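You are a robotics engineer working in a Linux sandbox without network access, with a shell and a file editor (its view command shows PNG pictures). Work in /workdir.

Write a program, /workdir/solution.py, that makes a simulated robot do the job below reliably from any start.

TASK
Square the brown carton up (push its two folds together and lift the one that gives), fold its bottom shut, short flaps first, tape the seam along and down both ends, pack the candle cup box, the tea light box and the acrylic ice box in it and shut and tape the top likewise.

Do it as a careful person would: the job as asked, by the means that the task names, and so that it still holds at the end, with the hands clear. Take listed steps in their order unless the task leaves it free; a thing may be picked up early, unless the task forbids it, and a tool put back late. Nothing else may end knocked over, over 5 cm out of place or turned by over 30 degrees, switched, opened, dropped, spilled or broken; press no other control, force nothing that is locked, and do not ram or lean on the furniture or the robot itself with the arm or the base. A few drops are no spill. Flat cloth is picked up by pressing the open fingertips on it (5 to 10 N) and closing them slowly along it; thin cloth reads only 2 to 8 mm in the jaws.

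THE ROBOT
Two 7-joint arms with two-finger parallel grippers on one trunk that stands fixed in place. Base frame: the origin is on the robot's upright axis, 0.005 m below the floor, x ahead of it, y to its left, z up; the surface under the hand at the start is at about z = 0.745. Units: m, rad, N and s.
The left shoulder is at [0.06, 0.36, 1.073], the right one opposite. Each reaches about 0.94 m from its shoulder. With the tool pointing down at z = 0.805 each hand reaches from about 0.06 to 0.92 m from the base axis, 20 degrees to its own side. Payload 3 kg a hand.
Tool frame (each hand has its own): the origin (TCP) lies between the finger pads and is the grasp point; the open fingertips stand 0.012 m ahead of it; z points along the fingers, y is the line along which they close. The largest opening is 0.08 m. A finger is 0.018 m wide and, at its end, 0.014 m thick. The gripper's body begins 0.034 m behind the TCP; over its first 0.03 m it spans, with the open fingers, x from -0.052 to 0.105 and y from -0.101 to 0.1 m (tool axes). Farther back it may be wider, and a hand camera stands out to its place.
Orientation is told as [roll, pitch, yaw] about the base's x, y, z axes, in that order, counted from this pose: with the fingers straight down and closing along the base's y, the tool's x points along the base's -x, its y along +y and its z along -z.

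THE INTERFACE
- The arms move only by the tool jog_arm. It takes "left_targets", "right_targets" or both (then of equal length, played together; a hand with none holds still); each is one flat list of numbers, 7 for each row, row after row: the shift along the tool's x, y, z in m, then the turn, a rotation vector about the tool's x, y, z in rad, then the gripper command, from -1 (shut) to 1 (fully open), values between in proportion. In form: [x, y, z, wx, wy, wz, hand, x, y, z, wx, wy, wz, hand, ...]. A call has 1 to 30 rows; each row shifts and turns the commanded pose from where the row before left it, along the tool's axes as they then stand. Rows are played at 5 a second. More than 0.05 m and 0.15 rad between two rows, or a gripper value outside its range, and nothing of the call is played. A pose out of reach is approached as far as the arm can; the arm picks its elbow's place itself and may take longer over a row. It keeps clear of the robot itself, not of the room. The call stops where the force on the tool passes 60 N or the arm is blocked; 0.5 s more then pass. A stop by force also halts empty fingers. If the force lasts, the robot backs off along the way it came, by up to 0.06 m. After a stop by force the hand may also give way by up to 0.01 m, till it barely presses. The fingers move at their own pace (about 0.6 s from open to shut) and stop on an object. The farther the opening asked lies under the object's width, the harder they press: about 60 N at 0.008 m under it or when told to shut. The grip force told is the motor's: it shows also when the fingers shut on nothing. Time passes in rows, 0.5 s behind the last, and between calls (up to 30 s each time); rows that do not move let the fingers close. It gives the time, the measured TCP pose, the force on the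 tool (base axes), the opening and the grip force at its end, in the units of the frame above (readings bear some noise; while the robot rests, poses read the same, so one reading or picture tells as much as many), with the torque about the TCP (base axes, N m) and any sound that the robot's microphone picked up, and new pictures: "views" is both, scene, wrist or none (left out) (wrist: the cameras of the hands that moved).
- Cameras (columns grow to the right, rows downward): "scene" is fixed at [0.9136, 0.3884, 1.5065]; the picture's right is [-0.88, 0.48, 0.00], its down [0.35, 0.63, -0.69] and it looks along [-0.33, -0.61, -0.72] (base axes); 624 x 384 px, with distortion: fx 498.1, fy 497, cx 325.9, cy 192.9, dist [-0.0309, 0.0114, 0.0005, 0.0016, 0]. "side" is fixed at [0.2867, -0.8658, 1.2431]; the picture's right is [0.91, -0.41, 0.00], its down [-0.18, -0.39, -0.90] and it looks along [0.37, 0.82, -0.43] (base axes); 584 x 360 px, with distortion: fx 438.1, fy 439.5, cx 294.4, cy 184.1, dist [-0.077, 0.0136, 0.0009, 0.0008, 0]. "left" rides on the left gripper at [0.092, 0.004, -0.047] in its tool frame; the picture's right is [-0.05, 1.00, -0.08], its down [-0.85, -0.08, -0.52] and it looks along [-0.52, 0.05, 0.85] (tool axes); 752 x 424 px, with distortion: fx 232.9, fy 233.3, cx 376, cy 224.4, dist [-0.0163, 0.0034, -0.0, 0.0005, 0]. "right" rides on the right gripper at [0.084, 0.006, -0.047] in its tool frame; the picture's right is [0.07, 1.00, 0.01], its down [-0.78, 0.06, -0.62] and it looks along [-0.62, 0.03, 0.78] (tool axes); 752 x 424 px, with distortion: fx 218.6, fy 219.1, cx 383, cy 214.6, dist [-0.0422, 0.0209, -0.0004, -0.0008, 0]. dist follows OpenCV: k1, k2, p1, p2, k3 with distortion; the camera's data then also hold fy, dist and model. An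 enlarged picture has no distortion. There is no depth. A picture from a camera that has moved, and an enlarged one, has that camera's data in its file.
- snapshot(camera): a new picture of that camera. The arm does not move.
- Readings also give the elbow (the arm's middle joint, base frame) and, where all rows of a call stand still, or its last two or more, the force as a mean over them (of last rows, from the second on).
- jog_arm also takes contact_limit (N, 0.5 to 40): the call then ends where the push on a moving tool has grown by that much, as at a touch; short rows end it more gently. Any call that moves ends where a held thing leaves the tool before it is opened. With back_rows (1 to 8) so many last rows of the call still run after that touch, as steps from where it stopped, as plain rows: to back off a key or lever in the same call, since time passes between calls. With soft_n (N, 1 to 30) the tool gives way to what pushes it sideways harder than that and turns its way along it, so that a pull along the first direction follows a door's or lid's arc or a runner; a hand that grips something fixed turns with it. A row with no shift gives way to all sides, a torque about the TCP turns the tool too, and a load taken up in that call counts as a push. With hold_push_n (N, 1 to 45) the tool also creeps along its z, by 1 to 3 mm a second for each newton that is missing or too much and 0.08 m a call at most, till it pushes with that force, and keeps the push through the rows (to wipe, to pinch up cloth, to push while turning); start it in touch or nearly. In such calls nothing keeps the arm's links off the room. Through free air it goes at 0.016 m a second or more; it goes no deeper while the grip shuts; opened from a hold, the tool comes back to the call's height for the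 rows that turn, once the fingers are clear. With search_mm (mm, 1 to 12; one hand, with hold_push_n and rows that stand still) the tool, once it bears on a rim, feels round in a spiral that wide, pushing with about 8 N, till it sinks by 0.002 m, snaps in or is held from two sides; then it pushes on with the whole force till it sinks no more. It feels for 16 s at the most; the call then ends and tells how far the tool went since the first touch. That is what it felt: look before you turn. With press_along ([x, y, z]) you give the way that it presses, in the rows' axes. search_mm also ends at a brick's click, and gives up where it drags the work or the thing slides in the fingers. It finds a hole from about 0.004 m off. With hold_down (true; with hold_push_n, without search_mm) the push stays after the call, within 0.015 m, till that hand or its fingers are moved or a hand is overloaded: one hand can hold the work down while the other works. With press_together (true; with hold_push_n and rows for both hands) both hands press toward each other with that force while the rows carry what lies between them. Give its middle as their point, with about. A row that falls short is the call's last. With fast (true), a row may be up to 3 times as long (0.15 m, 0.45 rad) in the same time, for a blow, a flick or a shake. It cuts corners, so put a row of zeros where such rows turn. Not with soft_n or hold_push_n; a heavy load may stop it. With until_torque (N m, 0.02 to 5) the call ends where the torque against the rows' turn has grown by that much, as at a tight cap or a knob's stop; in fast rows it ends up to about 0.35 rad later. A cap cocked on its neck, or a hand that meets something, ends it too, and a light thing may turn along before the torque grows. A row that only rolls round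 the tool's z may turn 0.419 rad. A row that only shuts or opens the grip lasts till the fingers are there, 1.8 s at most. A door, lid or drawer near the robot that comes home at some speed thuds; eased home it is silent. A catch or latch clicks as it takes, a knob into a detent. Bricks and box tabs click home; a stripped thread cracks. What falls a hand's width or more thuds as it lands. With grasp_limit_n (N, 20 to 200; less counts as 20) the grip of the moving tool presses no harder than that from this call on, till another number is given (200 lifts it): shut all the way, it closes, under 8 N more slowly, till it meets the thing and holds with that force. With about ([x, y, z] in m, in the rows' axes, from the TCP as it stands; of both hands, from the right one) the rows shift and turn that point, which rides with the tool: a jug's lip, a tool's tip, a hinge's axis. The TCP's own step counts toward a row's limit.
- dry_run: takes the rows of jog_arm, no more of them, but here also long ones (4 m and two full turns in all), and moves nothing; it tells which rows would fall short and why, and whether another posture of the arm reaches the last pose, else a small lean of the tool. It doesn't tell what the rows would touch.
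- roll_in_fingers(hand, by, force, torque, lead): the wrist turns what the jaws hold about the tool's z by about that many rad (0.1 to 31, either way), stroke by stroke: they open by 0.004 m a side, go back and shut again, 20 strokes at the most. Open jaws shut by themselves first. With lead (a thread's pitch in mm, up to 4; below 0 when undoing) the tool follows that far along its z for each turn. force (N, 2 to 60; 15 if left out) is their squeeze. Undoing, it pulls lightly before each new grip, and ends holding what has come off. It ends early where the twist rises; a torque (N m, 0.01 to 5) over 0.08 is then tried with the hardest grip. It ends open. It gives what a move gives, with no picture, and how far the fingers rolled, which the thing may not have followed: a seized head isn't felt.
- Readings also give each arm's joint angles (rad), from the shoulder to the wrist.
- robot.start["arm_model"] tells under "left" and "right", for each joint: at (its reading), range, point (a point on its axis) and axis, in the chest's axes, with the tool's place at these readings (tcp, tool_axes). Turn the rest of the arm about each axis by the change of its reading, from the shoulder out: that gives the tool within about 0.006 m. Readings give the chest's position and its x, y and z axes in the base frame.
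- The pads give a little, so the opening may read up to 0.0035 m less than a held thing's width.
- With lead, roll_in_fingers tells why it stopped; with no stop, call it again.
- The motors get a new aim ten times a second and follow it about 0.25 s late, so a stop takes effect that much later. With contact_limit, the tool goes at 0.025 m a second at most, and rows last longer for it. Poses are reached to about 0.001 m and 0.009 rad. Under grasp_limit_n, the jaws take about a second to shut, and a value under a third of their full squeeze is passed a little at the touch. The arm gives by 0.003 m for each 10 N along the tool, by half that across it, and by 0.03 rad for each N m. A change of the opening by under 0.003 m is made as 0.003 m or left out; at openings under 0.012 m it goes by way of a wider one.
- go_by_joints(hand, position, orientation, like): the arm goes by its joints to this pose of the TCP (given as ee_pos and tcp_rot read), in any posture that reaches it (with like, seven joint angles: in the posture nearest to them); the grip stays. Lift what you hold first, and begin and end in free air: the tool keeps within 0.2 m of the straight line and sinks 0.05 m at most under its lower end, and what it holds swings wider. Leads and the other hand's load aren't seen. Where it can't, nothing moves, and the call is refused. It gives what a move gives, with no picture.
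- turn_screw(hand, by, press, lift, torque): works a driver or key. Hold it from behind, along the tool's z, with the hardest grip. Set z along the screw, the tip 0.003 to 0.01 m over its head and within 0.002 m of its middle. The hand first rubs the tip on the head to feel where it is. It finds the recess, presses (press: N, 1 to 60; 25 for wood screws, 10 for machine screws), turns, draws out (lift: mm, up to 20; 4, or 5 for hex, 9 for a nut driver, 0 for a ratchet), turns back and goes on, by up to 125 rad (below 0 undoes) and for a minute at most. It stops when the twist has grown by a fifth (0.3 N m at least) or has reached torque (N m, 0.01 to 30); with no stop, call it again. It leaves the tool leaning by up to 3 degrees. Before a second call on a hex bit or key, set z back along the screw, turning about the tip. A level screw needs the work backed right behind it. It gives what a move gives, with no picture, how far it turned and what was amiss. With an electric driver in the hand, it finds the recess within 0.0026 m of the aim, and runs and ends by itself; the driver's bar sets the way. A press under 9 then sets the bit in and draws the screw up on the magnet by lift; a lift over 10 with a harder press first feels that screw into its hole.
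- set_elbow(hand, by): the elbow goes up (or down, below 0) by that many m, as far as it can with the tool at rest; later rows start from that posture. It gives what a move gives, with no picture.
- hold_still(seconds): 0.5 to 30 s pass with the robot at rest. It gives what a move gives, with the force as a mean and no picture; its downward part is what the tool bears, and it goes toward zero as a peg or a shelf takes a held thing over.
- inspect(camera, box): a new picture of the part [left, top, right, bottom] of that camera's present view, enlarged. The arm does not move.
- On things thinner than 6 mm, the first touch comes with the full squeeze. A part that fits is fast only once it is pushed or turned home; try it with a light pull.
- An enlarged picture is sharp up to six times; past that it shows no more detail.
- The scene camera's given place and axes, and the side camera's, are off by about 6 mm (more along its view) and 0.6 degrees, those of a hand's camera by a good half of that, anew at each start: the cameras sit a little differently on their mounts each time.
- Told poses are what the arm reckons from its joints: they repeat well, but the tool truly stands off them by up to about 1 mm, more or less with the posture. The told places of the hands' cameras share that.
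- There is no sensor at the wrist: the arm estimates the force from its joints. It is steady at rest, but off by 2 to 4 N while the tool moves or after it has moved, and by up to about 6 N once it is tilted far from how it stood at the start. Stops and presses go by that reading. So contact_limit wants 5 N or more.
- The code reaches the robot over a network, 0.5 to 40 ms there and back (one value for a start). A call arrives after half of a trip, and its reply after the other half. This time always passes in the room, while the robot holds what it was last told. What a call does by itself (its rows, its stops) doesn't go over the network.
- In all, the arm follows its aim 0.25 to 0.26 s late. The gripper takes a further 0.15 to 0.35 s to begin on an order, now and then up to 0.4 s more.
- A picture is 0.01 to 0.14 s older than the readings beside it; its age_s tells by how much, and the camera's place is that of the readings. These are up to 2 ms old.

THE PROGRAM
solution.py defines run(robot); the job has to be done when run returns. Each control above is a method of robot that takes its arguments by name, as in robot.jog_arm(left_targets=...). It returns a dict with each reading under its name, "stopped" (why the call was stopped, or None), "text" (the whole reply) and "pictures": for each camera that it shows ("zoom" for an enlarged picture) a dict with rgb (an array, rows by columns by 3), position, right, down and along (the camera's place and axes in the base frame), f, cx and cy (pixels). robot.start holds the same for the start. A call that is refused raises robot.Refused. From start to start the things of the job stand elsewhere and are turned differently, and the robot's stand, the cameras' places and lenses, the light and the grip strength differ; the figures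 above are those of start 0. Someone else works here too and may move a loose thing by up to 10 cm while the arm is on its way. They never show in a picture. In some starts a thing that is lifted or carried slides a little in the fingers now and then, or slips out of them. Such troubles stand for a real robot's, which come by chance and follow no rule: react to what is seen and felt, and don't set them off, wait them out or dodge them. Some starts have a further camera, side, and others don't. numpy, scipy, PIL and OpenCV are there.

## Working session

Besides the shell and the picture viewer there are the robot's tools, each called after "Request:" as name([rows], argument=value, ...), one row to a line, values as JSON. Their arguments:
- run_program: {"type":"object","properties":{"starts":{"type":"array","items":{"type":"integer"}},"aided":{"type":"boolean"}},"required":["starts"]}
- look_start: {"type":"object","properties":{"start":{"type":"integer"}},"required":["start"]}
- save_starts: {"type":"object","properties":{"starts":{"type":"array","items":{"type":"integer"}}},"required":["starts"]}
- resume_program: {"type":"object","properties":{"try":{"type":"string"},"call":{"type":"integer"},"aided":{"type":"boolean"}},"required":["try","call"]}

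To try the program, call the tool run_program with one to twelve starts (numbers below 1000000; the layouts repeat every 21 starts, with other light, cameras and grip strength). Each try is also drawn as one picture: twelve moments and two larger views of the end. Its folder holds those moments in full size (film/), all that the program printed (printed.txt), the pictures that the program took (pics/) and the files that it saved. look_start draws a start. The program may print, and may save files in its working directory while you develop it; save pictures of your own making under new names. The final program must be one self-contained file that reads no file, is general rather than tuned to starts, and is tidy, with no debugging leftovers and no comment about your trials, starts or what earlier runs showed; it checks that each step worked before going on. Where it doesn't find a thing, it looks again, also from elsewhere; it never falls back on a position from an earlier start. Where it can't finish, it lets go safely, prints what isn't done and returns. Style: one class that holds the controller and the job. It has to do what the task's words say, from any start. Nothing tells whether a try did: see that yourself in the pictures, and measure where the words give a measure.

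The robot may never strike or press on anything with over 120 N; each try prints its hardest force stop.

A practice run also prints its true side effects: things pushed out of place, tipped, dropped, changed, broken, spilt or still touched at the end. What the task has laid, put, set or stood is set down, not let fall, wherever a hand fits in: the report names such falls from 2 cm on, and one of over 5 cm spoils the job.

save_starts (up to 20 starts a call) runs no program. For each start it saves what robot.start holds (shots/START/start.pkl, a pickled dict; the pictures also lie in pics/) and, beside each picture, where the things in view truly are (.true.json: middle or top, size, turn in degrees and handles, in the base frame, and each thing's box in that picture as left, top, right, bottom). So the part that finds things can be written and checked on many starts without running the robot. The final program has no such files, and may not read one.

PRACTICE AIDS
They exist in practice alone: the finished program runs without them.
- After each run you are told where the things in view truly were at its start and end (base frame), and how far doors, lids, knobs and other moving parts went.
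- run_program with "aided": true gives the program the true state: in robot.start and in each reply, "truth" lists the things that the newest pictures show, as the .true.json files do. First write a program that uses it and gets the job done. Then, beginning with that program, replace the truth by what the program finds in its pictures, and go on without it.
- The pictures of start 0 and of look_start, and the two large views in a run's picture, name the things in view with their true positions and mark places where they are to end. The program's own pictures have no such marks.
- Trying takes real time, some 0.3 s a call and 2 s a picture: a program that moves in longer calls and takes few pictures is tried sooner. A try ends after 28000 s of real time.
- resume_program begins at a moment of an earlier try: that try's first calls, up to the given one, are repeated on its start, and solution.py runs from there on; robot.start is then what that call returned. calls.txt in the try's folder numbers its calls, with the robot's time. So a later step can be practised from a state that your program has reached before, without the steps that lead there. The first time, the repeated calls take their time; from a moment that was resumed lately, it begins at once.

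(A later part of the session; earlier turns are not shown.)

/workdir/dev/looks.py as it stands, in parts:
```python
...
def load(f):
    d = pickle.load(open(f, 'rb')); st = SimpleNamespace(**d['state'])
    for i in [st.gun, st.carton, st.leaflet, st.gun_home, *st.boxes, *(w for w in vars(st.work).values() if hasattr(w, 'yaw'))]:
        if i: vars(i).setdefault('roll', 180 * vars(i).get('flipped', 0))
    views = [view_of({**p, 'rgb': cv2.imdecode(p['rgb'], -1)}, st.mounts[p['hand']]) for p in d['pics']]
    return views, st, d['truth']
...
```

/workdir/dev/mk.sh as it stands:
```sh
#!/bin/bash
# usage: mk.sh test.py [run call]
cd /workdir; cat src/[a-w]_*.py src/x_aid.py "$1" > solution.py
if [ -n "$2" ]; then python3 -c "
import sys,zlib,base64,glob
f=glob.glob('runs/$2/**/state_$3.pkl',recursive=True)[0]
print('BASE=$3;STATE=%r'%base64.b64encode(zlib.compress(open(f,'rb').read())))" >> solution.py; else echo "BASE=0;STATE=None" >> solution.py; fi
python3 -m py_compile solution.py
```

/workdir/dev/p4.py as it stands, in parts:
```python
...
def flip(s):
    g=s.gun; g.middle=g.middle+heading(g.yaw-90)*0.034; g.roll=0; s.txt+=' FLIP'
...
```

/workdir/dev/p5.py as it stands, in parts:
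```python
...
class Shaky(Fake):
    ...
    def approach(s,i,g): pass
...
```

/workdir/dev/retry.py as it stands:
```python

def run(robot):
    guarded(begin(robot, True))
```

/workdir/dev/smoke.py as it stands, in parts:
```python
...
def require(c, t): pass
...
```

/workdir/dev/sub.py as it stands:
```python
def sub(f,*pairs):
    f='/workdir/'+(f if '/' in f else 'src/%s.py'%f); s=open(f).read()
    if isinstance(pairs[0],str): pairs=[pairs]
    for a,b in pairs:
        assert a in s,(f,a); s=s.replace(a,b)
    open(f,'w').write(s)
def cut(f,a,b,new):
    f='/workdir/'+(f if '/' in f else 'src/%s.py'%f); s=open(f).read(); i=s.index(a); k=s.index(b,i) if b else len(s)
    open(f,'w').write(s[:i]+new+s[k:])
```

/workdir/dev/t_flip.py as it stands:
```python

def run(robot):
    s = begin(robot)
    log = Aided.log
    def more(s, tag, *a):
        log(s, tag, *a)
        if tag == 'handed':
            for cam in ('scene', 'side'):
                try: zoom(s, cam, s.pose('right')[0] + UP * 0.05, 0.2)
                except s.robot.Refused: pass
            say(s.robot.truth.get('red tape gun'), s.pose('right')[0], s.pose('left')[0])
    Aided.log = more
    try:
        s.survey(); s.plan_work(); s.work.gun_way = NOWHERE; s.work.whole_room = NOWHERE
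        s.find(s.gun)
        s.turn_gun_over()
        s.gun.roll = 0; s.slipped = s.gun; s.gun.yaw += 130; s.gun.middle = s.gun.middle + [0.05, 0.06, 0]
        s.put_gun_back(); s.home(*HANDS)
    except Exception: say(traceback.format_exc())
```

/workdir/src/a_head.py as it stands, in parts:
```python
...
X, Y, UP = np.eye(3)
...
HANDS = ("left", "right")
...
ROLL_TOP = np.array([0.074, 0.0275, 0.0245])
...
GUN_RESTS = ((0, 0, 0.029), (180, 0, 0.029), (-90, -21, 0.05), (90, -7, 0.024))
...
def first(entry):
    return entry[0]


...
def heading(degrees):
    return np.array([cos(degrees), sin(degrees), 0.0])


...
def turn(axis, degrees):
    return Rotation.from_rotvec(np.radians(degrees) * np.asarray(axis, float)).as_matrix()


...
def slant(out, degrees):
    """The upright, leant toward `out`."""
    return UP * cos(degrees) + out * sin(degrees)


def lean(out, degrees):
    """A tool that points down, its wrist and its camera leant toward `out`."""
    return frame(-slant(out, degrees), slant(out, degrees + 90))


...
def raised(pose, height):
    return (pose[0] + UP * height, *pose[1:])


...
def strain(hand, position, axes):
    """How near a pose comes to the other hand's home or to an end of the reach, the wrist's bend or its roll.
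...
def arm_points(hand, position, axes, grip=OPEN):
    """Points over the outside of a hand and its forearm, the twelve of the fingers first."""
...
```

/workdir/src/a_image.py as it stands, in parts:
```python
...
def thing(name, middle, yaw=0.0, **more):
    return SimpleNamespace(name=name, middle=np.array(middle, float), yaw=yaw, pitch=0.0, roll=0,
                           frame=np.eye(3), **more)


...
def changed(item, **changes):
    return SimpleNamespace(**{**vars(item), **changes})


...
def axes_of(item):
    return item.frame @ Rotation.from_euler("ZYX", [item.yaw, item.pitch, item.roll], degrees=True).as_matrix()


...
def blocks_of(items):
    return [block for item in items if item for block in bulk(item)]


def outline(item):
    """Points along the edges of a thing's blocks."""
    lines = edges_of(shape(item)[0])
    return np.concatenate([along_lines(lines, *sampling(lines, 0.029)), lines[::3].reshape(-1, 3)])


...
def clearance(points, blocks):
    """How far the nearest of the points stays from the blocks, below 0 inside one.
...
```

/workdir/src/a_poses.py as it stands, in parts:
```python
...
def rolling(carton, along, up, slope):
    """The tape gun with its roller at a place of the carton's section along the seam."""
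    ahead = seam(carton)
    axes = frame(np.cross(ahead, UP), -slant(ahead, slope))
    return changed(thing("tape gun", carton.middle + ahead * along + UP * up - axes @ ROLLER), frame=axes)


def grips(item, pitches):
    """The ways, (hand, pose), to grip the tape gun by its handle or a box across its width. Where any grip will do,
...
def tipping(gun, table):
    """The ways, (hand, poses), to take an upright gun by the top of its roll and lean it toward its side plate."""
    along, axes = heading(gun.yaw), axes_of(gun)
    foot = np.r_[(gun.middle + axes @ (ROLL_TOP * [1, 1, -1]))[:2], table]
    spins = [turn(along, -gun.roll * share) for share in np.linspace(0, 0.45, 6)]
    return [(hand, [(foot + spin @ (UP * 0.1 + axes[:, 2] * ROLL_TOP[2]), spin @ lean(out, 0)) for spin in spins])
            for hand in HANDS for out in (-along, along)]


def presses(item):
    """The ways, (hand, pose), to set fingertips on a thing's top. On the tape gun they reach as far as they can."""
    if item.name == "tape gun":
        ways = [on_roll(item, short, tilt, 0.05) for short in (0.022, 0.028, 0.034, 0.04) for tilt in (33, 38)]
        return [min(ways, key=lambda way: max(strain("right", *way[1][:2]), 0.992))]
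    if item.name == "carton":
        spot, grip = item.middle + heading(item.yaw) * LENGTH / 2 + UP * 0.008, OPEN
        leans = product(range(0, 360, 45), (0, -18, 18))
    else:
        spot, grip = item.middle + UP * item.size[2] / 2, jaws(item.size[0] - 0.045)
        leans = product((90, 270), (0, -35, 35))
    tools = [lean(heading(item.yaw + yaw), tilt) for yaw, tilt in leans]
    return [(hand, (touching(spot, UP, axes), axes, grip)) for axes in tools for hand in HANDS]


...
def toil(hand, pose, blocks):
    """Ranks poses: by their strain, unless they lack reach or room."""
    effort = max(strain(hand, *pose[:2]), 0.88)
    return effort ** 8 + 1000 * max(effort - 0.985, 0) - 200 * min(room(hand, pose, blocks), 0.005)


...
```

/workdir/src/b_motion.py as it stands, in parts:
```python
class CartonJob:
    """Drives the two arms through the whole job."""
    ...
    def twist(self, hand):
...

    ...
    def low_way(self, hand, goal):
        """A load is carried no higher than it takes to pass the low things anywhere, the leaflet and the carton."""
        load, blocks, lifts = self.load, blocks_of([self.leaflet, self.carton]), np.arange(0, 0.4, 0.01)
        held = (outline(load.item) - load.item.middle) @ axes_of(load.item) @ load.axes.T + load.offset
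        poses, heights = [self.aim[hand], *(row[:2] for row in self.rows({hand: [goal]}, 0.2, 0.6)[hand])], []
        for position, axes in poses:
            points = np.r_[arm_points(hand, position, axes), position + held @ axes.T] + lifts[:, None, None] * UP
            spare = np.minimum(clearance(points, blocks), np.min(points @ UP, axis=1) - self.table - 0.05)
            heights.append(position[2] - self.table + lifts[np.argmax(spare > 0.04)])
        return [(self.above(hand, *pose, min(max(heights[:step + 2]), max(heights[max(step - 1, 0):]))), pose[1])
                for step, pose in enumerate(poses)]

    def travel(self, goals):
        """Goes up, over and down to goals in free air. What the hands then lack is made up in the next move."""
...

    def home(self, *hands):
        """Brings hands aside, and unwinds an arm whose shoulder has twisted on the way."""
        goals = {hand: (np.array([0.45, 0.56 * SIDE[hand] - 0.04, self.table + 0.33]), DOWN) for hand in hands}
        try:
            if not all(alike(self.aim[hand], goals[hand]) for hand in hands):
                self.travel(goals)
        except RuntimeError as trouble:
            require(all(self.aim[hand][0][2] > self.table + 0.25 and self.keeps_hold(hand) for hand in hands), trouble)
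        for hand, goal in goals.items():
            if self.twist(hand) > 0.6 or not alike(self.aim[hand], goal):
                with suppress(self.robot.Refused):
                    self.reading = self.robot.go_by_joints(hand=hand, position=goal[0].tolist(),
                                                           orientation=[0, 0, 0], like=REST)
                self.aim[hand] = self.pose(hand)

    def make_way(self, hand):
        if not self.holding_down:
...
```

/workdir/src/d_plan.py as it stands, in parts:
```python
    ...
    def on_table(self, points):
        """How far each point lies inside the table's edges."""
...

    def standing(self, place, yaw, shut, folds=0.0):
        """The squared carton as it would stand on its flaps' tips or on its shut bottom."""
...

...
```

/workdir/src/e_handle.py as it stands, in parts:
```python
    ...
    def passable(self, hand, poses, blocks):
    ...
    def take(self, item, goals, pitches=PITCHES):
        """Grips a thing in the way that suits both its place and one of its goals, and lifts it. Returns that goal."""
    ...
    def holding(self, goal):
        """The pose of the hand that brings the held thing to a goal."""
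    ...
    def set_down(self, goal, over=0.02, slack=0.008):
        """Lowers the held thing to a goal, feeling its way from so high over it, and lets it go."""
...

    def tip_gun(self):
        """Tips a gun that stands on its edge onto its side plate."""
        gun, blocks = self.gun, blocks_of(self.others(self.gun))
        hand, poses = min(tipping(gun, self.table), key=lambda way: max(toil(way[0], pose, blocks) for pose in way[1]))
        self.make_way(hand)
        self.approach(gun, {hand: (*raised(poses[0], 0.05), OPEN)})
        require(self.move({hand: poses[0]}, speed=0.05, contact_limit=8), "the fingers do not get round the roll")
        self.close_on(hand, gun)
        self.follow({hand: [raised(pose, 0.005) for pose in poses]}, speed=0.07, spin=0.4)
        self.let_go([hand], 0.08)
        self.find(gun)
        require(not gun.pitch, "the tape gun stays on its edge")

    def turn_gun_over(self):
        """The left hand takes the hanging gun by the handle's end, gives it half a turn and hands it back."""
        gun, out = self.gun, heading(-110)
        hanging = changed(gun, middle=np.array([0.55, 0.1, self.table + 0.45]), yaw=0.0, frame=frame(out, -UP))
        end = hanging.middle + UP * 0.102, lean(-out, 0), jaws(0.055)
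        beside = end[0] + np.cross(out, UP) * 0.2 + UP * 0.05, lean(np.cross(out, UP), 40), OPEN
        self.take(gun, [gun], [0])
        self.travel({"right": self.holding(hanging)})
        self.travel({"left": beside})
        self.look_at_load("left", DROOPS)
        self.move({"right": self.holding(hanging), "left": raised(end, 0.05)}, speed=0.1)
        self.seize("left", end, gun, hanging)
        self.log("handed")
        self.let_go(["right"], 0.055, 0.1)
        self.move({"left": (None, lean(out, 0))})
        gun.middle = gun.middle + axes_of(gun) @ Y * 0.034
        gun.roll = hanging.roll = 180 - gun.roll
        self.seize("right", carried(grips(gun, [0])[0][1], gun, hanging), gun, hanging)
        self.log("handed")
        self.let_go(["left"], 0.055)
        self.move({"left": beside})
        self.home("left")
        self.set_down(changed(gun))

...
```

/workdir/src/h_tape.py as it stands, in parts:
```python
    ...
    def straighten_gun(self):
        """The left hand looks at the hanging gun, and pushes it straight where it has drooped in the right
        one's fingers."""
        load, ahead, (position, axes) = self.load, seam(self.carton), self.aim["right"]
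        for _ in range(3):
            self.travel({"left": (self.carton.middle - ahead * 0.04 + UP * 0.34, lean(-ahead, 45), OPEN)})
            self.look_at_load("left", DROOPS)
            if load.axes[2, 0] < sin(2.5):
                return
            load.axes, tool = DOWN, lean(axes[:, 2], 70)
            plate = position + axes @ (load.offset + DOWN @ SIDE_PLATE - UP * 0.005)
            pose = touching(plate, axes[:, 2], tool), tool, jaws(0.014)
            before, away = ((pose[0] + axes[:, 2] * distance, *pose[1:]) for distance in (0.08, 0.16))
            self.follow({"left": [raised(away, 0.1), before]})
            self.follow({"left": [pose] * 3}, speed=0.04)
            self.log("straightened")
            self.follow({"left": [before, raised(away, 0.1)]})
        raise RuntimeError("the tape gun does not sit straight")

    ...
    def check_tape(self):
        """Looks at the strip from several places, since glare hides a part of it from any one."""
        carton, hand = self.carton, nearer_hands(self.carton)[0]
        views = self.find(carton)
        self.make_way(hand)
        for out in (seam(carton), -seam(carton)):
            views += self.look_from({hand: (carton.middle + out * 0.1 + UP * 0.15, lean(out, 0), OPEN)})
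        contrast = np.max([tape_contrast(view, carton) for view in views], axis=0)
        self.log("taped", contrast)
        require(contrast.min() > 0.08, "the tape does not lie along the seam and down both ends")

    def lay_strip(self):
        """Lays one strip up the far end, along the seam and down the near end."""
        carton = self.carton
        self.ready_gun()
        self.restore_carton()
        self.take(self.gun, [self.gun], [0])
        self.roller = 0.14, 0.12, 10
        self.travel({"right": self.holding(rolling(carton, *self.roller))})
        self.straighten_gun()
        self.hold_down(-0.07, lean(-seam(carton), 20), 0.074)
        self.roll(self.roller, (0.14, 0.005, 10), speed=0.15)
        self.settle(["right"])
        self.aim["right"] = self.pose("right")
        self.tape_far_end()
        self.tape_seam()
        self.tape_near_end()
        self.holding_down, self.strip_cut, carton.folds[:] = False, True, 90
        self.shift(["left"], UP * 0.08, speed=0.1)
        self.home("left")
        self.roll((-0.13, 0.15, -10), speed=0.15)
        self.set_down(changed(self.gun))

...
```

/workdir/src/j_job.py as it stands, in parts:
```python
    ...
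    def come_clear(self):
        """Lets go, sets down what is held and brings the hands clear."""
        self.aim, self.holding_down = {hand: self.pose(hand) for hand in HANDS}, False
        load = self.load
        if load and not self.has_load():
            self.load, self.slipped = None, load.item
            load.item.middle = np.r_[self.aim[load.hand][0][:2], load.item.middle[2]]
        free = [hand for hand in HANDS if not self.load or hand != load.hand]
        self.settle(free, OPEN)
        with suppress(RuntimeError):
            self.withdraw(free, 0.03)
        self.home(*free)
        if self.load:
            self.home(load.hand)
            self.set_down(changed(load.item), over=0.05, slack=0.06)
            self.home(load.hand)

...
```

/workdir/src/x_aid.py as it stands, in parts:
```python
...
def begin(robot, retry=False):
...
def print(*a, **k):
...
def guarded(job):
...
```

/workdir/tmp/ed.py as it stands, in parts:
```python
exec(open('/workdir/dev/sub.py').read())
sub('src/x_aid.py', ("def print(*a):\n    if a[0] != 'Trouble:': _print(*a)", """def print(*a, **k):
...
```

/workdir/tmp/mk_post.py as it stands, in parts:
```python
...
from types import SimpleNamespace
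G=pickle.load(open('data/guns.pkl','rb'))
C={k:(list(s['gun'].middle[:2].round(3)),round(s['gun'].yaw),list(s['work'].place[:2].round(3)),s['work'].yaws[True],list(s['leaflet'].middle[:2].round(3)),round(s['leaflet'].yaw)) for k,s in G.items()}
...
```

```bash
cd /workdir && cat runs/137_*/log.txt | sed 's/  */ /g; s/\[ /[/g; s/mid \[[^]]*\]//; s/back \[[^]]*\]//; s/ t=.*//' | cut -c1-260
```

```text
10 False take [0.45 0.93 -0.06 1.24 0.06 0.97 -0.75] hang [0.3 0.86 0.39 1.06 1.42 1.11 1.42] far [0.3 1. 0.4 1.08 1.43 1.11 1.25]  near [0.26 -0.03 0.7 2.69 2.31 1.25 -0.78] 
10 True take [0.31 0.94 0.15 1.24 -0.14 0.98 -0.66] hang [0.17 0.98 0.64 1.1 1.24 1.01 1.33] far [0.19 1.16 0.63 1.05 1.24 1.03 1.2 ]  near [-0.17 0.21 1.1 2.66 2.25 1.18 -0.96] 
10 True old take [0.16 0.97 0.37 1.23 -0.36 1. -0.56] hang [0.31 0.93 0.37 1.08 1.46 1.12 1.32] far [0.31 1.1 0.38 1.04 1.46 1.13 1.17]  near [0.25 0.12 0.69 2.66 2.28 1.25 -0.9 ] 
0 False take [-0.2 0.84 -0.06 1.4 0.06 0.9 -1.71] hang [0.05 0.65 0.24 1.35 1.53 1.29 1.32] far [0.04 0.79 0.26 1.38 1.55 1.29 1.14]  near [0.11 -0.26 0.5 2.94 2.16 1.44 -0.71] 
0 True take [-0.28 0.85 0.04 1.39 -0.04 0.91 -1.65] hang [-0.04 0.73 0.37 1.4 1.48 1.24 1.21] far [-0.03 0.92 0.36 1.35 1.47 1.24 1.06]  near [-0.05 -0.1 0.63 2.91 2.14 1.45 -0.84] 
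13 False take [-0.21 -0.01 -0.39 2.86 -0.02 0.3 -1.59] hang [0.15 0.84 0.1 1.02 1.56 1.35 1.44] far [0.13 0.97 0.13 1.07 1.57 1.34 1.27]  near [0.21 -0.11 0.3 2.8 2.04 1.39 -0.74] 
13 True take [-0.3 -0.02 -0.31 2.86 -0.03 0.3 -1.59] hang [0.1 0.91 0.18 1.06 1.52 1.32 1.34] far [0.09 1.08 0.2 1.03 1.52 1.32 1.2 ]  near [0.1 0.02 0.38 2.78 2.03 1.41 -0.84] 
18 False take [-0.54 0.06 0.19 2.75 -0.03 0.33 -0.8 ] hang [-0. 0.64 0.61 1.46 1.4 1.12 1.28] far [0.01 0.8 0.59 1.49 1.4 1.12 1.1 ]  near [-0.04 -0.45 1. 2.99 2.38 1.55 -0.59] 
18 True take [-0.86 0.07 0.49 2.74 -0.11 0.33 -0.73] hang [-0.16 0.82 0.85 1.5 1.23 0.99 1.2 ] far [-0.12 1. 0.79 1.47 1.21 1. 1.05]  near [-1.11 0.23 1.91 2.9 2.15 1.21 -1. ] 
18 True old take [0. 0.06 -0.33 2.75 0.06 0.33 -0.86] hang [0.39 0.65 0.05 1.48 1.69 1.34 1.18] far [0.4 0.83 0.04 1.45 1.72 1.37 1.02]  near [0.55 -0.09 0.31 2.92 2.24 1.4 -0.87] 
1 False take [-0.17 1.07 -0.1 0.99 0.09 1.08 -0.44] hang [-0.1 0.72 0.44 1.28 1.39 1.24 1.35] far [-0.1 0.87 0.44 1.32 1.4 1.23 1.18]  near [-0.14 -0.26 0.67 2.92 2.1 1.5 -0.68] 
1 True take [-0.28 1.07 0.09 1. -0.09 1.09 -0.37] hang [-0.21 0.85 0.62 1.32 1.27 1.15 1.27] far [-0.19 1.02 0.59 1.28 1.25 1.16 1.13]  near [-0.55 -0.12 1.04 2.9 2.08 1.52 -0.82] 
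6 False take [-0.11 0.96 -0.03 1.18 0.03 1. -1.63] hang [0. 0.66 0.31 1.35 1.5 1.26 1.32] far [-0. 0.8 0.32 1.38 1.51 1.26 1.14]  near [0.04 -0.26 0.56 2.94 2.17 1.44 -0.7 ] 
6 True take [-0.2 0.97 0.11 1.18 -0.11 1. -1.57] hang [-0.14 0.78 0.52 1.38 1.38 1.18 1.22] far [-0.12 0.96 0.5 1.35 1.37 1.18 1.07]  near [-0.23 -0.12 0.81 2.91 2.15 1.47 -0.83] 
6 True old take [-0.34 0.99 0.32 1.18 -0.32 1.02 -1.47] hang [-0.05 0.75 0.38 1.38 1.47 1.24 1.22] far [-0.04 0.93 0.37 1.34 1.46 1.24 1.07]  near [-0.07 -0.1 0.64 2.91 2.14 1.45 -0.84] 
12 False take [-0.34 0.88 0.15 1.34 -0.14 0.93 -1.35] hang [-0.14 0.81 0.55 1.19 1.29 1.2 1.4 ] far [-0.14 0.95 0.53 1.22 1.29 1.2 1.24]  near [-0.34 -0.26 0.83 2.89 2.08 1.53 -0.67] 
12 True take [-0.46 0.9 0.31 1.34 -0.3 0.94 -1.27] hang [-0.23 0.93 0.7 1.23 1.18 1.13 1.31] far [-0.2 1.1 0.66 1.18 1.16 1.13 1.18]  near [-0.81 -0.14 1.28 2.86 2.06 1.53 -0.79] 
17 False take [-0.84 0.21 0.41 2.54 -0.2 0.42 -1.2 ] hang [-0.23 0.8 0.78 1.32 1.21 1.03 1.36] far [-0.21 0.95 0.75 1.35 1.22 1.02 1.19]  near [-0.51 -0.54 1.28 2.92 2.44 1.66 -0.5 ] 
17 True take [0.04 0.21 -0.41 2.54 0.2 0.42 -1.48] hang [0.27 0.73 -0.01 1.35 1.7 1.34 1.22] far [0.24 0.92 0.02 1.3 1.72 1.36 1.08]  near [0.42 -0.03 0.24 2.84 2.21 1.38 -0.87] 
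15 False take [-0.18 0.84 -0.07 1.41 0.07 0.89 -0.36] hang [-0.13 0.77 0.44 1.22 1.36 1.28 1.39] far [-0.11 0.9 0.39 1.25 1.38 1.29 1.21]  near [-0.19 -0.24 0.56 2.92 1.95 1.54 -0.68] 
15 True take [-0.31 0.84 0.1 1.42 -0.1 0.89 -0.27] hang [-0.23 0.87 0.6 1.26 1.24 1.21 1.29] far [-0.2 1.06 0.57 1.21 1.22 1.22 1.17]  near [-0.6 -0.1 0.96 2.89 1.92 1.55 -0.81] 
3 False take [-0.3 0.91 0.4 1.35 -0.39 0.96 0.07] hang [-0.41 0.87 1. 1.37 1.03 0.98 1.4 ] far [-0.38 1.02 0.94 1.4 1.03 0.96 1.23]  near [-1.39 0.56 1.93 2.88 1.98 0.9 -0.96] 
3 True take [-0.37 0.94 0.51 1.35 -0.5 0.98 0.12] hang [-0.48 1.06 1.13 1.42 0.86 0.88 1.36] far [-0.43 1.22 1.05 1.4 0.85 0.88 1.2 ]  near [-1.12 1.23 1.53 2.79 1.87 0.34 -1.34] 
4 False take [-0.06 0.89 -0.11 1.31 0.1 0.94 -0.98] hang [0.01 0.65 0.3 1.35 1.51 1.27 1.32] far [0.01 0.8 0.3 1.38 1.52 1.27 1.14]  near [0.06 -0.26 0.55 2.94 2.16 1.45 -0.71] 
4 True take [-0.16 0.89 0.03 1.32 -0.03 0.94 -0.92] hang [-0.13 0.76 0.51 1.39 1.4 1.18 1.22] far [-0.11 0.95 0.48 1.35 1.38 1.18 1.07]  near [-0.21 -0.1 0.78 2.91 2.14 1.47 -0.84] 
4 True old take [-0.31 0.9 0.25 1.32 -0.25 0.95 -0.82] hang [-0.01 0.74 0.33 1.38 1.5 1.26 1.21] far [-0. 0.92 0.33 1.35 1.49 1.25 1.06]  near [-0.01 -0.08 0.58 2.91 2.13 1.44 -0.86] 
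8 False take [-0.15 0.98 0.14 1.17 -0.14 1.01 -1.59] hang [-0.14 0.6 0.53 1.5 1.45 1.16 1.26] far [-0.13 0.75 0.52 1.52 1.46 1.15 1.08]  near [-0.13 -0.42 0.92 3. 2.38 1.52 -0.62] 
8 True take [-0.28 1.01 0.35 1.16 -0.34 1.03 -1.5 ] hang [-0.31 0.77 0.78 1.53 1.3 1.04 1.18] far [-0.27 0.95 0.73 1.51 1.28 1.03 1.02]  near [-0.48 -0.41 1.29 2.99 2.44 1.63 -0.66] 
16 False take [-0.76 0.59 0.64 2.04 -0.56 0.69 0.97] hang [-0.28 1.18 1.2 1.03 0.6 0.92 1.62] far [-0.28 1.33 1.18 1.06 0.58 0.9 1.47]  near [-1.02 1.73 1.41 2.86 0.15 -0.29 0.06] 
16 True take [-0.1 0.47 -0.02 2.06 0.03 0.61 0.59] hang [-0.01 1. 0.51 1.01 1.27 1.16 1.37] far [0. 1.17 0.5 0.97 1.27 1.16 1.24]  near [-0.29 0.08 0.86 2.73 2.1 1.33 -0.85] 
20 False take [-0.26 0.94 0.23 1.25 -0.23 0.97 0.31] hang [-0.33 0.84 0.84 1.29 1.12 1.08 1.4 ] far [-0.32 1. 0.82 1.33 1.1 1.05 1.23]  near [-1.61 0.4 2.08 2.89 1.93 1.07 -0.87] 
20 True take [0. 0.93 -0.15 1.25 0.14 0.97 0.14] hang [-0.06 0.79 0.39 1.31 1.44 1.25 1.25] far [-0.06 0.96 0.38 1.28 1.42 1.25 1.1 ]  near [-0.13 -0.07 0.62 2.89 2.05 1.47 -0.84] 
11 False take [-0.2 0.79 0.06 1.5 -0.05 0.86 -0.21] hang [-0.17 0.7 0.57 1.36 1.36 1.17 1.32] far [-0.16 0.86 0.55 1.39 1.36 1.16 1.15]  near [-0.29 -0.37 0.92 2.95 2.22 1.56 -0.63] 
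11 True take [-0.38 0.81 0.28 1.5 -0.26 0.87 -0.1 ] hang [-0.33 0.88 0.83 1.4 1.17 1.04 1.26] far [-0.28 1.05 0.77 1.37 1.15 1.04 1.11]  near [-1.34 0.26 1.86 2.88 2.02 1.2 -0.95] 
5 False take [0.04 0.88 -0.04 1.33 0.04 0.93 -1.54] hang [0.08 0.76 0.32 1.19 1.45 1.28 1.38] far [0.08 0.9 0.32 1.22 1.45 1.28 1.21]  near [0.04 -0.2 0.55 2.88 2.06 1.46 -0.71] 
5 True take [-0.09 0.88 0.15 1.34 -0.14 0.93 -1.45] hang [-0.05 0.88 0.54 1.22 1.3 1.2 1.3 ] far [-0.03 1.05 0.52 1.19 1.28 1.19 1.15]  near [-0.27 -0.04 0.84 2.84 2.04 1.44 -0.83] 
5 True old take [-0.24 0.92 0.35 1.32 -0.34 0.96 -1.35] hang [0.04 0.84 0.38 1.22 1.42 1.26 1.29] far [0.05 1.02 0.37 1.18 1.41 1.26 1.14]  near [-0.07 -0.04 0.62 2.85 2.03 1.44 -0.83] 
7 False take [-0.34 0.9 0.06 1.3 -0.06 0.95 -1.31] hang [-0.21 0.89 0.46 1.03 1.26 1.38 1.46] far [-0.21 1.02 0.45 1.06 1.25 1.36 1.31]  near [-0.5 -0.19 0.6 2.87 1.69 1.64 -0.7 ] 
7 True take [-0.48 0.92 0.25 1.3 -0.24 0.96 -1.22] hang [-0.29 0.99 0.62 1.07 1.12 1.31 1.39] far [-0.26 1.17 0.58 1.02 1.1 1.31 1.26]  near [-0.79 -0.05 0.89 2.84 1.68 1.57 -0.8 ] 
7 True old take [-0.61 0.96 0.46 1.3 -0.45 0.99 -1.13] hang [-0.23 0.97 0.5 1.05 1.22 1.36 1.39] far [-0.21 1.14 0.48 1.01 1.2 1.35 1.25]  near [-0.57 -0.03 0.66 2.83 1.66 1.56 -0.8 ] 
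14 False take [-0.77 0.26 0.21 2.45 -0.13 0.45 -0.3 ] hang [-0.11 0.71 0.74 1.43 1.28 1.09 1.32] far [-0.09 0.86 0.71 1.46 1.28 1.08 1.14]  near [-0.24 -0.54 1.13 3. 2.36 1.69 -0.53] 
14 True take [-1.05 0.28 0.47 2.44 -0.28 0.46 -0.18] hang [-0.23 0.89 0.94 1.47 1.11 0.98 1.25] far [-0.2 1.08 0.9 1.44 1.07 0.96 1.1 ]  near [-1. 0.53 1.68 2.88 2. 0.97 -1.1 ] 
19 False take [-0.42 0.09 0.06 2.7 -0.02 0.35 0.64] hang [0.02 0.62 0.42 1.43 1.48 1.21 1.29] far [0.02 0.77 0.42 1.46 1.48 1.21 1.1 ]  near [0.03 -0.34 0.74 2.97 2.25 1.48 -0.67] 
19 True take [-0.95 0.11 0.56 2.7 -0.19 0.35 0.77] hang [-0.3 0.87 0.91 1.48 1.15 0.99 1.24] far [-0.26 1.06 0.86 1.44 1.1 0.98 1.09]  near [-1.08 0.41 1.7 2.88 2.04 1.07 -1.06] 
2 False take [-0.05 0.86 -0.1 1.37 0.1 0.92 -0.67] hang [0.02 0.87 0.35 1.03 1.38 1.26 1.44] far [0. 0.99 0.36 1.07 1.39 1.25 1.27]  near [-0.1 -0.14 0.6 2.81 2.05 1.43 -0.71] 
2 True take [-0.2 0.86 0.09 1.36 -0.09 0.91 -0.57] hang [-0.11 0.98 0.58 1.07 1.22 1.17 1.37] far [-0.09 1.15 0.56 1.04 1.21 1.17 1.22]  near [-0.46 0.04 0.95 2.78 2.03 1.39 -0.84] 
```

```bash
cd /workdir && cat > tmp/e.py <<'E'
exec(open('dev/sub.py').read())
sub('b_motion',('''    def home(self, *hands):
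        """Brings hands aside, and unwinds an arm whose shoulder has twisted on the way."""''','''    def home(self, *hands, twist=0.6):
        """Brings hands aside, and unwinds an arm whose shoulder has twisted by more than so much."""'''),
 ('self.twist(hand) > 0.6 or','self.twist(hand) > twist or'))
sub('e_handle',('    def tip_gun(self):','''    def hang_gun(self, goal):
        """Takes the gun to where it is to hang. That twists the arm, so it is unwound first."""
        self.home("right", twist=0)
        self.take(self.gun, [self.gun], [0])
        self.travel({"right": self.holding(goal)})

    def tip_gun(self):'''),
 ('''        self.take(gun, [gun], [0])
        self.travel({"right": self.holding(hanging)})
''','''        self.hang_gun(hanging)
'''),
 ('''        self.make_way(hand)
        self.approach(gun, {hand: (*raised(poses[0]''','''        require(self.passable(hand, poses, blocks_of([self.leaflet])), "the tape gun cannot be got at")
        self.make_way(hand)
        self.approach(gun, {hand: (*raised(poses[0]'''))
sub('h_tape','''        self.take(self.gun, [self.gun], [0])
        self.roller = 0.14, 0.12, 10
        self.travel({"right": self.holding(rolling(carton, *self.roller))})
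''','''        self.roller = 0.14, 0.12, 10
        self.hang_gun(rolling(carton, *self.roller))
''')
cut('a_poses','    """The ways, (hand, poses), to take an upright gun','\n\ndef presses','''    """The ways, (hand, poses), to take an upright gun by the rim of its roll and lean it toward its side plate."""
    along, axes = heading(gun.yaw), axes_of(gun)
    foot = np.r_[(gun.middle + axes @ (ROLL_TOP * [1, 1, -1]))[:2], table]
    holds = [(UP * 0.058 + slant(out, tilt) * 0.042 + axes[:, 2] * ROLL_TOP[2], lean(out, tilt))
             for tilt in (0, -25, 25) for out in (-along, along)]
    spins = [turn(along, -gun.roll * share) for share in np.linspace(0, 0.45, 6)]
    return [(hand, [(foot + spin @ rim, spin @ tool) for spin in spins]) for rim, tool in holds for hand in HANDS]
''')
E
python3 tmp/e.py; cat dev/p4.py dev/smoke.py; python3 - <<'E'
import glob
exec(''.join(open(f).read() for f in sorted(glob.glob('/workdir/src/[a-w]_*.py'))))
for r,p,h in GUN_RESTS[2:]:
    g=changed(thing('tape gun',[0,0,h]),roll=r,pitch=p); print(r,g.middle+axes_of(g)@ROLL_TOP)
E
```

```text
"""Gun lands at random places and headings after the bottom is taped."""
src=open('dev/p1.py').read(); exec(src[:src.index('def one(k)')])
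def flip(s):
    g=s.gun; g.middle=g.middle+heading(g.yaw-90)*0.034; g.roll=0; s.txt+=' FLIP'
Fake.turn_gun_over=flip
def one(n):
    rng=np.random.default_rng(n); j=Fake(n%21); j.gun_home=changed(j.gun); j.plan_work(); j.boxes=[]; j.squared=True
    j.carton=j.standing(j.work.place,j.work.yaws[True],True,90.); j.work.gun,j.work.gun_way=j.gun,NOWHERE; g=j.gun
    while True:
        c=[(0.45,-0.6),(0.6,-0.3),(0.6,-0.45),(0.72,0),(0.45,0)][rng.integers(5)]
        g.middle=np.r_[c+rng.normal(0,0.1,2),j.table+0.029]; g.yaw=rng.uniform(-180,180); g.roll=180*int(rng.integers(2))
        if clearance(outline(g),blocks_of(j.others(g)))>0.003 and j.on_table(g.middle+heading(g.yaw)*0.07)>0.02: break
    at='%s %.0f %s'%(g.middle[:2],g.yaw,'F'*bool(g.roll)); j.slipped=g
    try: j.ready_gun(); j.restore_carton(); j.txt+=' | %d'%len(j.free_grips(g,[0])); j.put_gun_back()
    except RuntimeError as e: j.txt+=' !!%s'%e
    return '%d %s %s'%(n,at,j.txt)
if __name__=='__main__':
    from multiprocessing import Pool
    print('\n'.join(Pool(2).map(one,[int(a) for a in sys.argv[1:]] or range(42),1)))
"""Runs solution.py against a kinematic stub (no physics, vision stubbed, checks off) to catch plain coding errors."""
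import os, sys, pickle, glob
os.chdir('/workdir'); G = {'__name__': '__main__'}
S = pickle.load(open('data/scenes.pkl', 'rb'))[int((sys.argv + [4])[1])]; start = pickle.load(open(glob.glob('shots/*/start.pkl')[0], 'rb'))
exec(compile(open('solution.py').read(), 'solution.py', 'exec'))
os.makedirs('tmp/smoke', exist_ok=True); os.chdir('tmp/smoke'); os.system('rm -f *')
class Stub:
    floor = 0
    class Refused(Exception): pass
    def __init__(s): s.start = {k: v for k, v in start.items() if k != 'truth'}; s.o = dict(s.start, stopped=None, text='heard: rip, snap'); s.n = 0
    def jog_arm(s, **k):
        s.o = o = dict(s.o); s.n += 1
        for h in HANDS:
            rows = np.reshape(k.get(h + '_targets', []), (-1, 7)); assert len(rows) <= 30
            p, R = np.array(o[h + '_ee_pos']), Rotation.from_euler('xyz', o[h + '_tcp_rot']).as_matrix() @ DOWN
            for r in rows:
                assert length(r[:3]) <= 0.05 and length(r[3:6]) <= 0.15 and abs(r[6]) <= 1, r
                p, R = p + R @ r[:3], R @ Rotation.from_rotvec(r[3:6]).as_matrix()
            p[2] = max(p[2], s.floor)
            o[h + '_ee_pos'], o[h + '_tcp_rot'] = p, Rotation.from_matrix(R @ DOWN).as_euler('xyz')
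        return o
    def __getattr__(s, k): return lambda **kw: s.o
def require(c, t): pass
_locate = locate
def locate(views, item, *a, **k):
    if item.name == 'leaflet': vars(item).update(vars(S[1][5]))
    return 0.9
def fit(*a, **k): return 0.9
def tinted(*a): return 0.9
def line_support(*a): return 0.1
def table_edges(*a): return list(S[2])
def seen_fold(v, c, i): return c.folds[i]
def make_out(s, views):
    s.table = S[0]; s.boxes = [laid(b, s.table)[0] for b in S[1][:3]]; s.carton, s.gun = S[1][3:5]; return []
CartonJob.make_out = make_out; _tt = CartonJob.touch_table
CartonJob.touch_table = lambda s, t: (setattr(Stub, 'floor', S[0] + 0.012), _tt(s, t), setattr(Stub, 'floor', 0), S[0])[3]
def tape_contrast(*a): return np.ones(3)
CartonJob.look = lambda s, hands=HANDS: (s.settle(hands), [None])[1]
if 'Aided' in globals(): del Aided.look
r = Stub(); run(r); print(r.n, 'calls'); os.system('grep -A30 "CRASH\\|TROUBLE" log.txt 2>/dev/null | tail -12 | cut -c1-200')
-90 [0.07894007 0.0245     0.05084577]
90 [ 0.07009701 -0.0245      0.06031335]
```

```bash
cd /workdir && cat > tmp/e.py <<'E'
exec(open('dev/sub.py').read())
sub('b_motion','min(max(heights[:step + 2]), max(heights[max(step - 1, 0):]))','min(max(heights[:step + 4]), max(heights[max(step - 3, 0):]))')
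sub('j_job','''            self.home(load.hand)
            self.set_down(''','''            if self.twist(load.hand) > 1:
                self.home(load.hand)
            self.set_down(''')
sub('e_handle','''        hand, poses = min(tipping(gun, self.table), key=lambda way: max(toil(way[0], pose, blocks) for pose in way[1]))
''','''        _, hand, poses = min(((max(toil(hand, pose, blocks) for pose in poses) + 10 * poses[0][1][2, 2], hand, poses)
                              for hand, poses in tipping(gun, self.table)), key=first)
''')
E
python3 tmp/e.py; cat > dev/lowway.py <<'E'
import sys,pickle,glob,time
exec(''.join(open(f).read() for f in sorted(glob.glob('src/[a-w]_*.py'))))
np.set_printoptions(precision=2,suppress=True,linewidth=200)
for k,st in sorted(pickle.load(open('data/guns.pkl','rb')).items()):
    s=CartonJob.__new__(CartonJob); s.__dict__.update(st); out=''
    for shut in (False,True):
        c=s.carton=s.standing(s.work.place,s.work.yaws[True],shut,50.); c.folds[::2]=85
        pose=grips(s.gun,[0])[0][1]; s.load=SimpleNamespace(hand='right',item=s.gun,offset=0*X,axes=pose[1].T@axes_of(s.gun))
        for a,b in ((raised(pose,0.06)[:2],s.holding(rolling(c,0.14,0.12,10))),(s.holding(rolling(c,-0.13,0.15,-10)),raised(pose,0.06)[:2])):
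            s.aim['right']=a; s.wound['right']=0; t=time.time(); way=s.low_way('right',b)+[b]; t=time.time()-t
            rows=s.rows({'right':way},0.22,0.7)['right']
            G=[changed(s.gun,middle=p,frame=R@s.load.axes,yaw=0) for p,R,_ in rows]
            P=np.array([np.r_[outline(g),arm_points('right',*r[:2])] for g,r in zip(G,rows)])
            com=np.array([g.middle+axes_of(g)@[0.06,0.01,0] for g in G])
            out+=' | n%d lf%.2f ct%.2f tb%.2f hi%.2f on%.2f st%.2f'%(len(rows),clearance(P,blocks_of([s.leaflet])).min(),clearance(P,blocks_of([c])).min(),P[...,2].min()-s.table,com[:,2].max()-s.table,s.on_table(com).min(),max(strain('right',*r[:2]) for r in rows))
            c.folds[:]=90
    print(k,out,'%.1fs'%t)
E
OMP_NUM_THREADS=1 python3 dev/lowway.py | sed 's/0\././g'; dev/mk.sh dev/retry.py; OMP_NUM_THREADS=1 python3 dev/smoke.py
```

```text
0  | n44 lf.04 ct.02 tb.11 hi.39 on.19 st.97 | n39 lf.03 ct.06 tb.06 hi.40 on.11 st.97 | n44 lf.04 ct.02 tb.09 hi.36 on.19 st.97 | n39 lf.03 ct.07 tb.06 hi.34 on.11 st.97 .0s
1  | n33 lf.19 ct.02 tb.11 hi.38 on.19 st.97 | n29 lf.22 ct.06 tb.06 hi.40 on.10 st.97 | n33 lf.15 ct.02 tb.10 hi.32 on.19 st.97 | n29 lf.22 ct.06 tb.06 hi.34 on.10 st.97 .0s
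2  | n35 lf.20 ct.02 tb.09 hi.38 on.14 st.97 | n31 lf.21 ct.06 tb.06 hi.40 on.08 st.96 | n35 lf.17 ct.02 tb.10 hi.32 on.14 st.97 | n31 lf.21 ct.06 tb.06 hi.34 on.08 st.96 .0s
3  | n32 lf.13 ct.02 tb.11 hi.38 on.21 st.97 | n29 lf.17 ct.06 tb.06 hi.40 on.09 st.97 | n32 lf.11 ct.02 tb.10 hi.32 on.21 st.97 | n29 lf.16 ct.06 tb.06 hi.34 on.09 st.97 .0s
4  | n38 lf.21 ct.02 tb.09 hi.38 on.14 st.97 | n34 lf.21 ct.06 tb.06 hi.40 on.09 st.97 | n38 lf.18 ct.02 tb.10 hi.32 on.14 st.97 | n34 lf.21 ct.06 tb.06 hi.34 on.09 st.97 .0s
5  | n43 lf.21 ct.02 tb.10 hi.39 on.13 st.97 | n39 lf.22 ct.06 tb.06 hi.40 on.08 st.96 | n43 lf.18 ct.02 tb.10 hi.32 on.13 st.97 | n39 lf.22 ct.07 tb.06 hi.34 on.08 st.96 .1s
6  | n44 lf.10 ct.02 tb.10 hi.39 on.23 st.97 | n40 lf.12 ct.06 tb.06 hi.40 on.15 st.97 | n44 lf.08 ct.02 tb.10 hi.32 on.23 st.97 | n40 lf.12 ct.07 tb.06 hi.34 on.15 st.97 .1s
7  | n40 lf.20 ct.02 tb.10 hi.39 on.12 st.96 | n36 lf.21 ct.06 tb.06 hi.40 on.08 st.94 | n40 lf.16 ct.02 tb.10 hi.32 on.12 st.96 | n36 lf.21 ct.06 tb.06 hi.34 on.08 st.94 .0s
8  | n44 lf.18 ct.02 tb.10 hi.39 on.12 st.97 | n40 lf.19 ct.06 tb.06 hi.40 on.08 st.97 | n44 lf.15 ct.02 tb.10 hi.32 on.12 st.97 | n40 lf.19 ct.07 tb.06 hi.34 on.08 st.97 .1s
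10  | n39 lf.22 ct.02 tb.10 hi.38 on.15 st.98 | n35 lf.20 ct.04 tb.06 hi.40 on.08 st.97 | n39 lf.20 ct.02 tb.10 hi.32 on.15 st.98 | n35 lf.20 ct.06 tb.06 hi.34 on.08 st.97 .0s
11  | n32 lf.24 ct.02 tb.11 hi.38 on.13 st.97 | n28 lf.31 ct.06 tb.06 hi.40 on.09 st.97 | n33 lf.21 ct.02 tb.09 hi.32 on.13 st.97 | n29 lf.31 ct.06 tb.06 hi.34 on.09 st.97 .0s
12  | n41 lf.18 ct.02 tb.10 hi.39 on.17 st.97 | n37 lf.19 ct.06 tb.06 hi.40 on.12 st.96 | n41 lf.16 ct.02 tb.10 hi.32 on.17 st.97 | n37 lf.19 ct.07 tb.06 hi.34 on.12 st.96 .0s
13  | n40 lf.15 ct.02 tb.10 hi.41 on.13 st.97 | n36 lf.27 ct.06 tb.06 hi.40 on.13 st.96 | n40 lf.13 ct.02 tb.10 hi.34 on.13 st.97 | n36 lf.27 ct.07 tb.06 hi.34 on.13 st.96 .0s
14  | n30 lf.09 ct.02 tb.09 hi.40 on.13 st.97 | n26 lf.19 ct.07 tb.06 hi.40 on.12 st.97 | n29 lf.04 ct.02 tb.09 hi.33 on.13 st.97 | n26 lf.19 ct.07 tb.06 hi.33 on.12 st.97 .0s
15  | n31 lf.18 ct.02 tb.11 hi.38 on.16 st.96 | n28 lf.26 ct.06 tb.06 hi.40 on.10 st.95 | n32 lf.15 ct.02 tb.09 hi.32 on.16 st.96 | n29 lf.26 ct.06 tb.06 hi.34 on.10 st.95 .0s
16  | n27 lf.14 ct.02 tb.10 hi.40 on.24 st.97 | n23 lf.13 ct.07 tb.06 hi.40 on.06 st.96 | n26 lf.14 ct.02 tb.10 hi.33 on.24 st.97 | n22 lf.13 ct.07 tb.06 hi.33 on.06 st.96 .0s
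17  | n39 lf.05 ct.02 tb.10 hi.40 on.14 st.97 | n35 lf.10 ct.06 tb.06 hi.40 on.16 st.97 | n39 lf.04 ct.02 tb.10 hi.33 on.14 st.97 | n35 lf.10 ct.07 tb.06 hi.34 on.16 st.97 .0s
18  | n35 lf.11 ct.02 tb.10 hi.41 on.15 st.97 | n30 lf.13 ct.06 tb.06 hi.40 on.13 st.97 | n35 lf.09 ct.02 tb.10 hi.34 on.15 st.97 | n30 lf.13 ct.07 tb.06 hi.34 on.13 st.97 .0s
19  | n24 lf.09 ct.02 tb.10 hi.40 on.11 st.97 | n20 lf.09 ct.08 tb.06 hi.40 on.06 st.97 | n24 lf.08 ct.02 tb.10 hi.33 on.11 st.97 | n19 lf.09 ct.08 tb.06 hi.33 on.06 st.97 .0s
20  | n30 lf.16 ct.02 tb.09 hi.38 on.25 st.97 | n26 lf.19 ct.06 tb.06 hi.40 on.10 st.96 | n30 lf.12 ct.02 tb.09 hi.32 on.25 st.97 | n26 lf.19 ct.06 tb.06 hi.33 on.10 st.96 .0s
The carton is packed, shut and taped.
509 calls
```

```bash
cd /workdir && F=$(python3 -c "import pickle;print(round(float(pickle.load(open('shots/17/start.pkl','rb'))['pictures']['scene']['f']),1))") && G=$(python3 -c "import pickle;print(round(float(pickle.load(open('shots/17/start.pkl','rb'))['pictures']['left']['f']),1))") && sed 's/^def run(robot):/def flip(robot):/' dev/t_flip.py > dev/t_both.py && cat >> dev/t_both.py <<E
def run(robot):
    if [round(float(robot.start['pictures'][c]['f']), 1) for c in ('scene', 'left')] == [$F, $G]: return flip(robot)
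    guarded(begin(robot, True))
E
dev/mk.sh dev/t_both.py && OMP_NUM_THREADS=1 python3 dev/smoke.py 10
```

```text
The carton is packed, shut and taped.
479 calls
```

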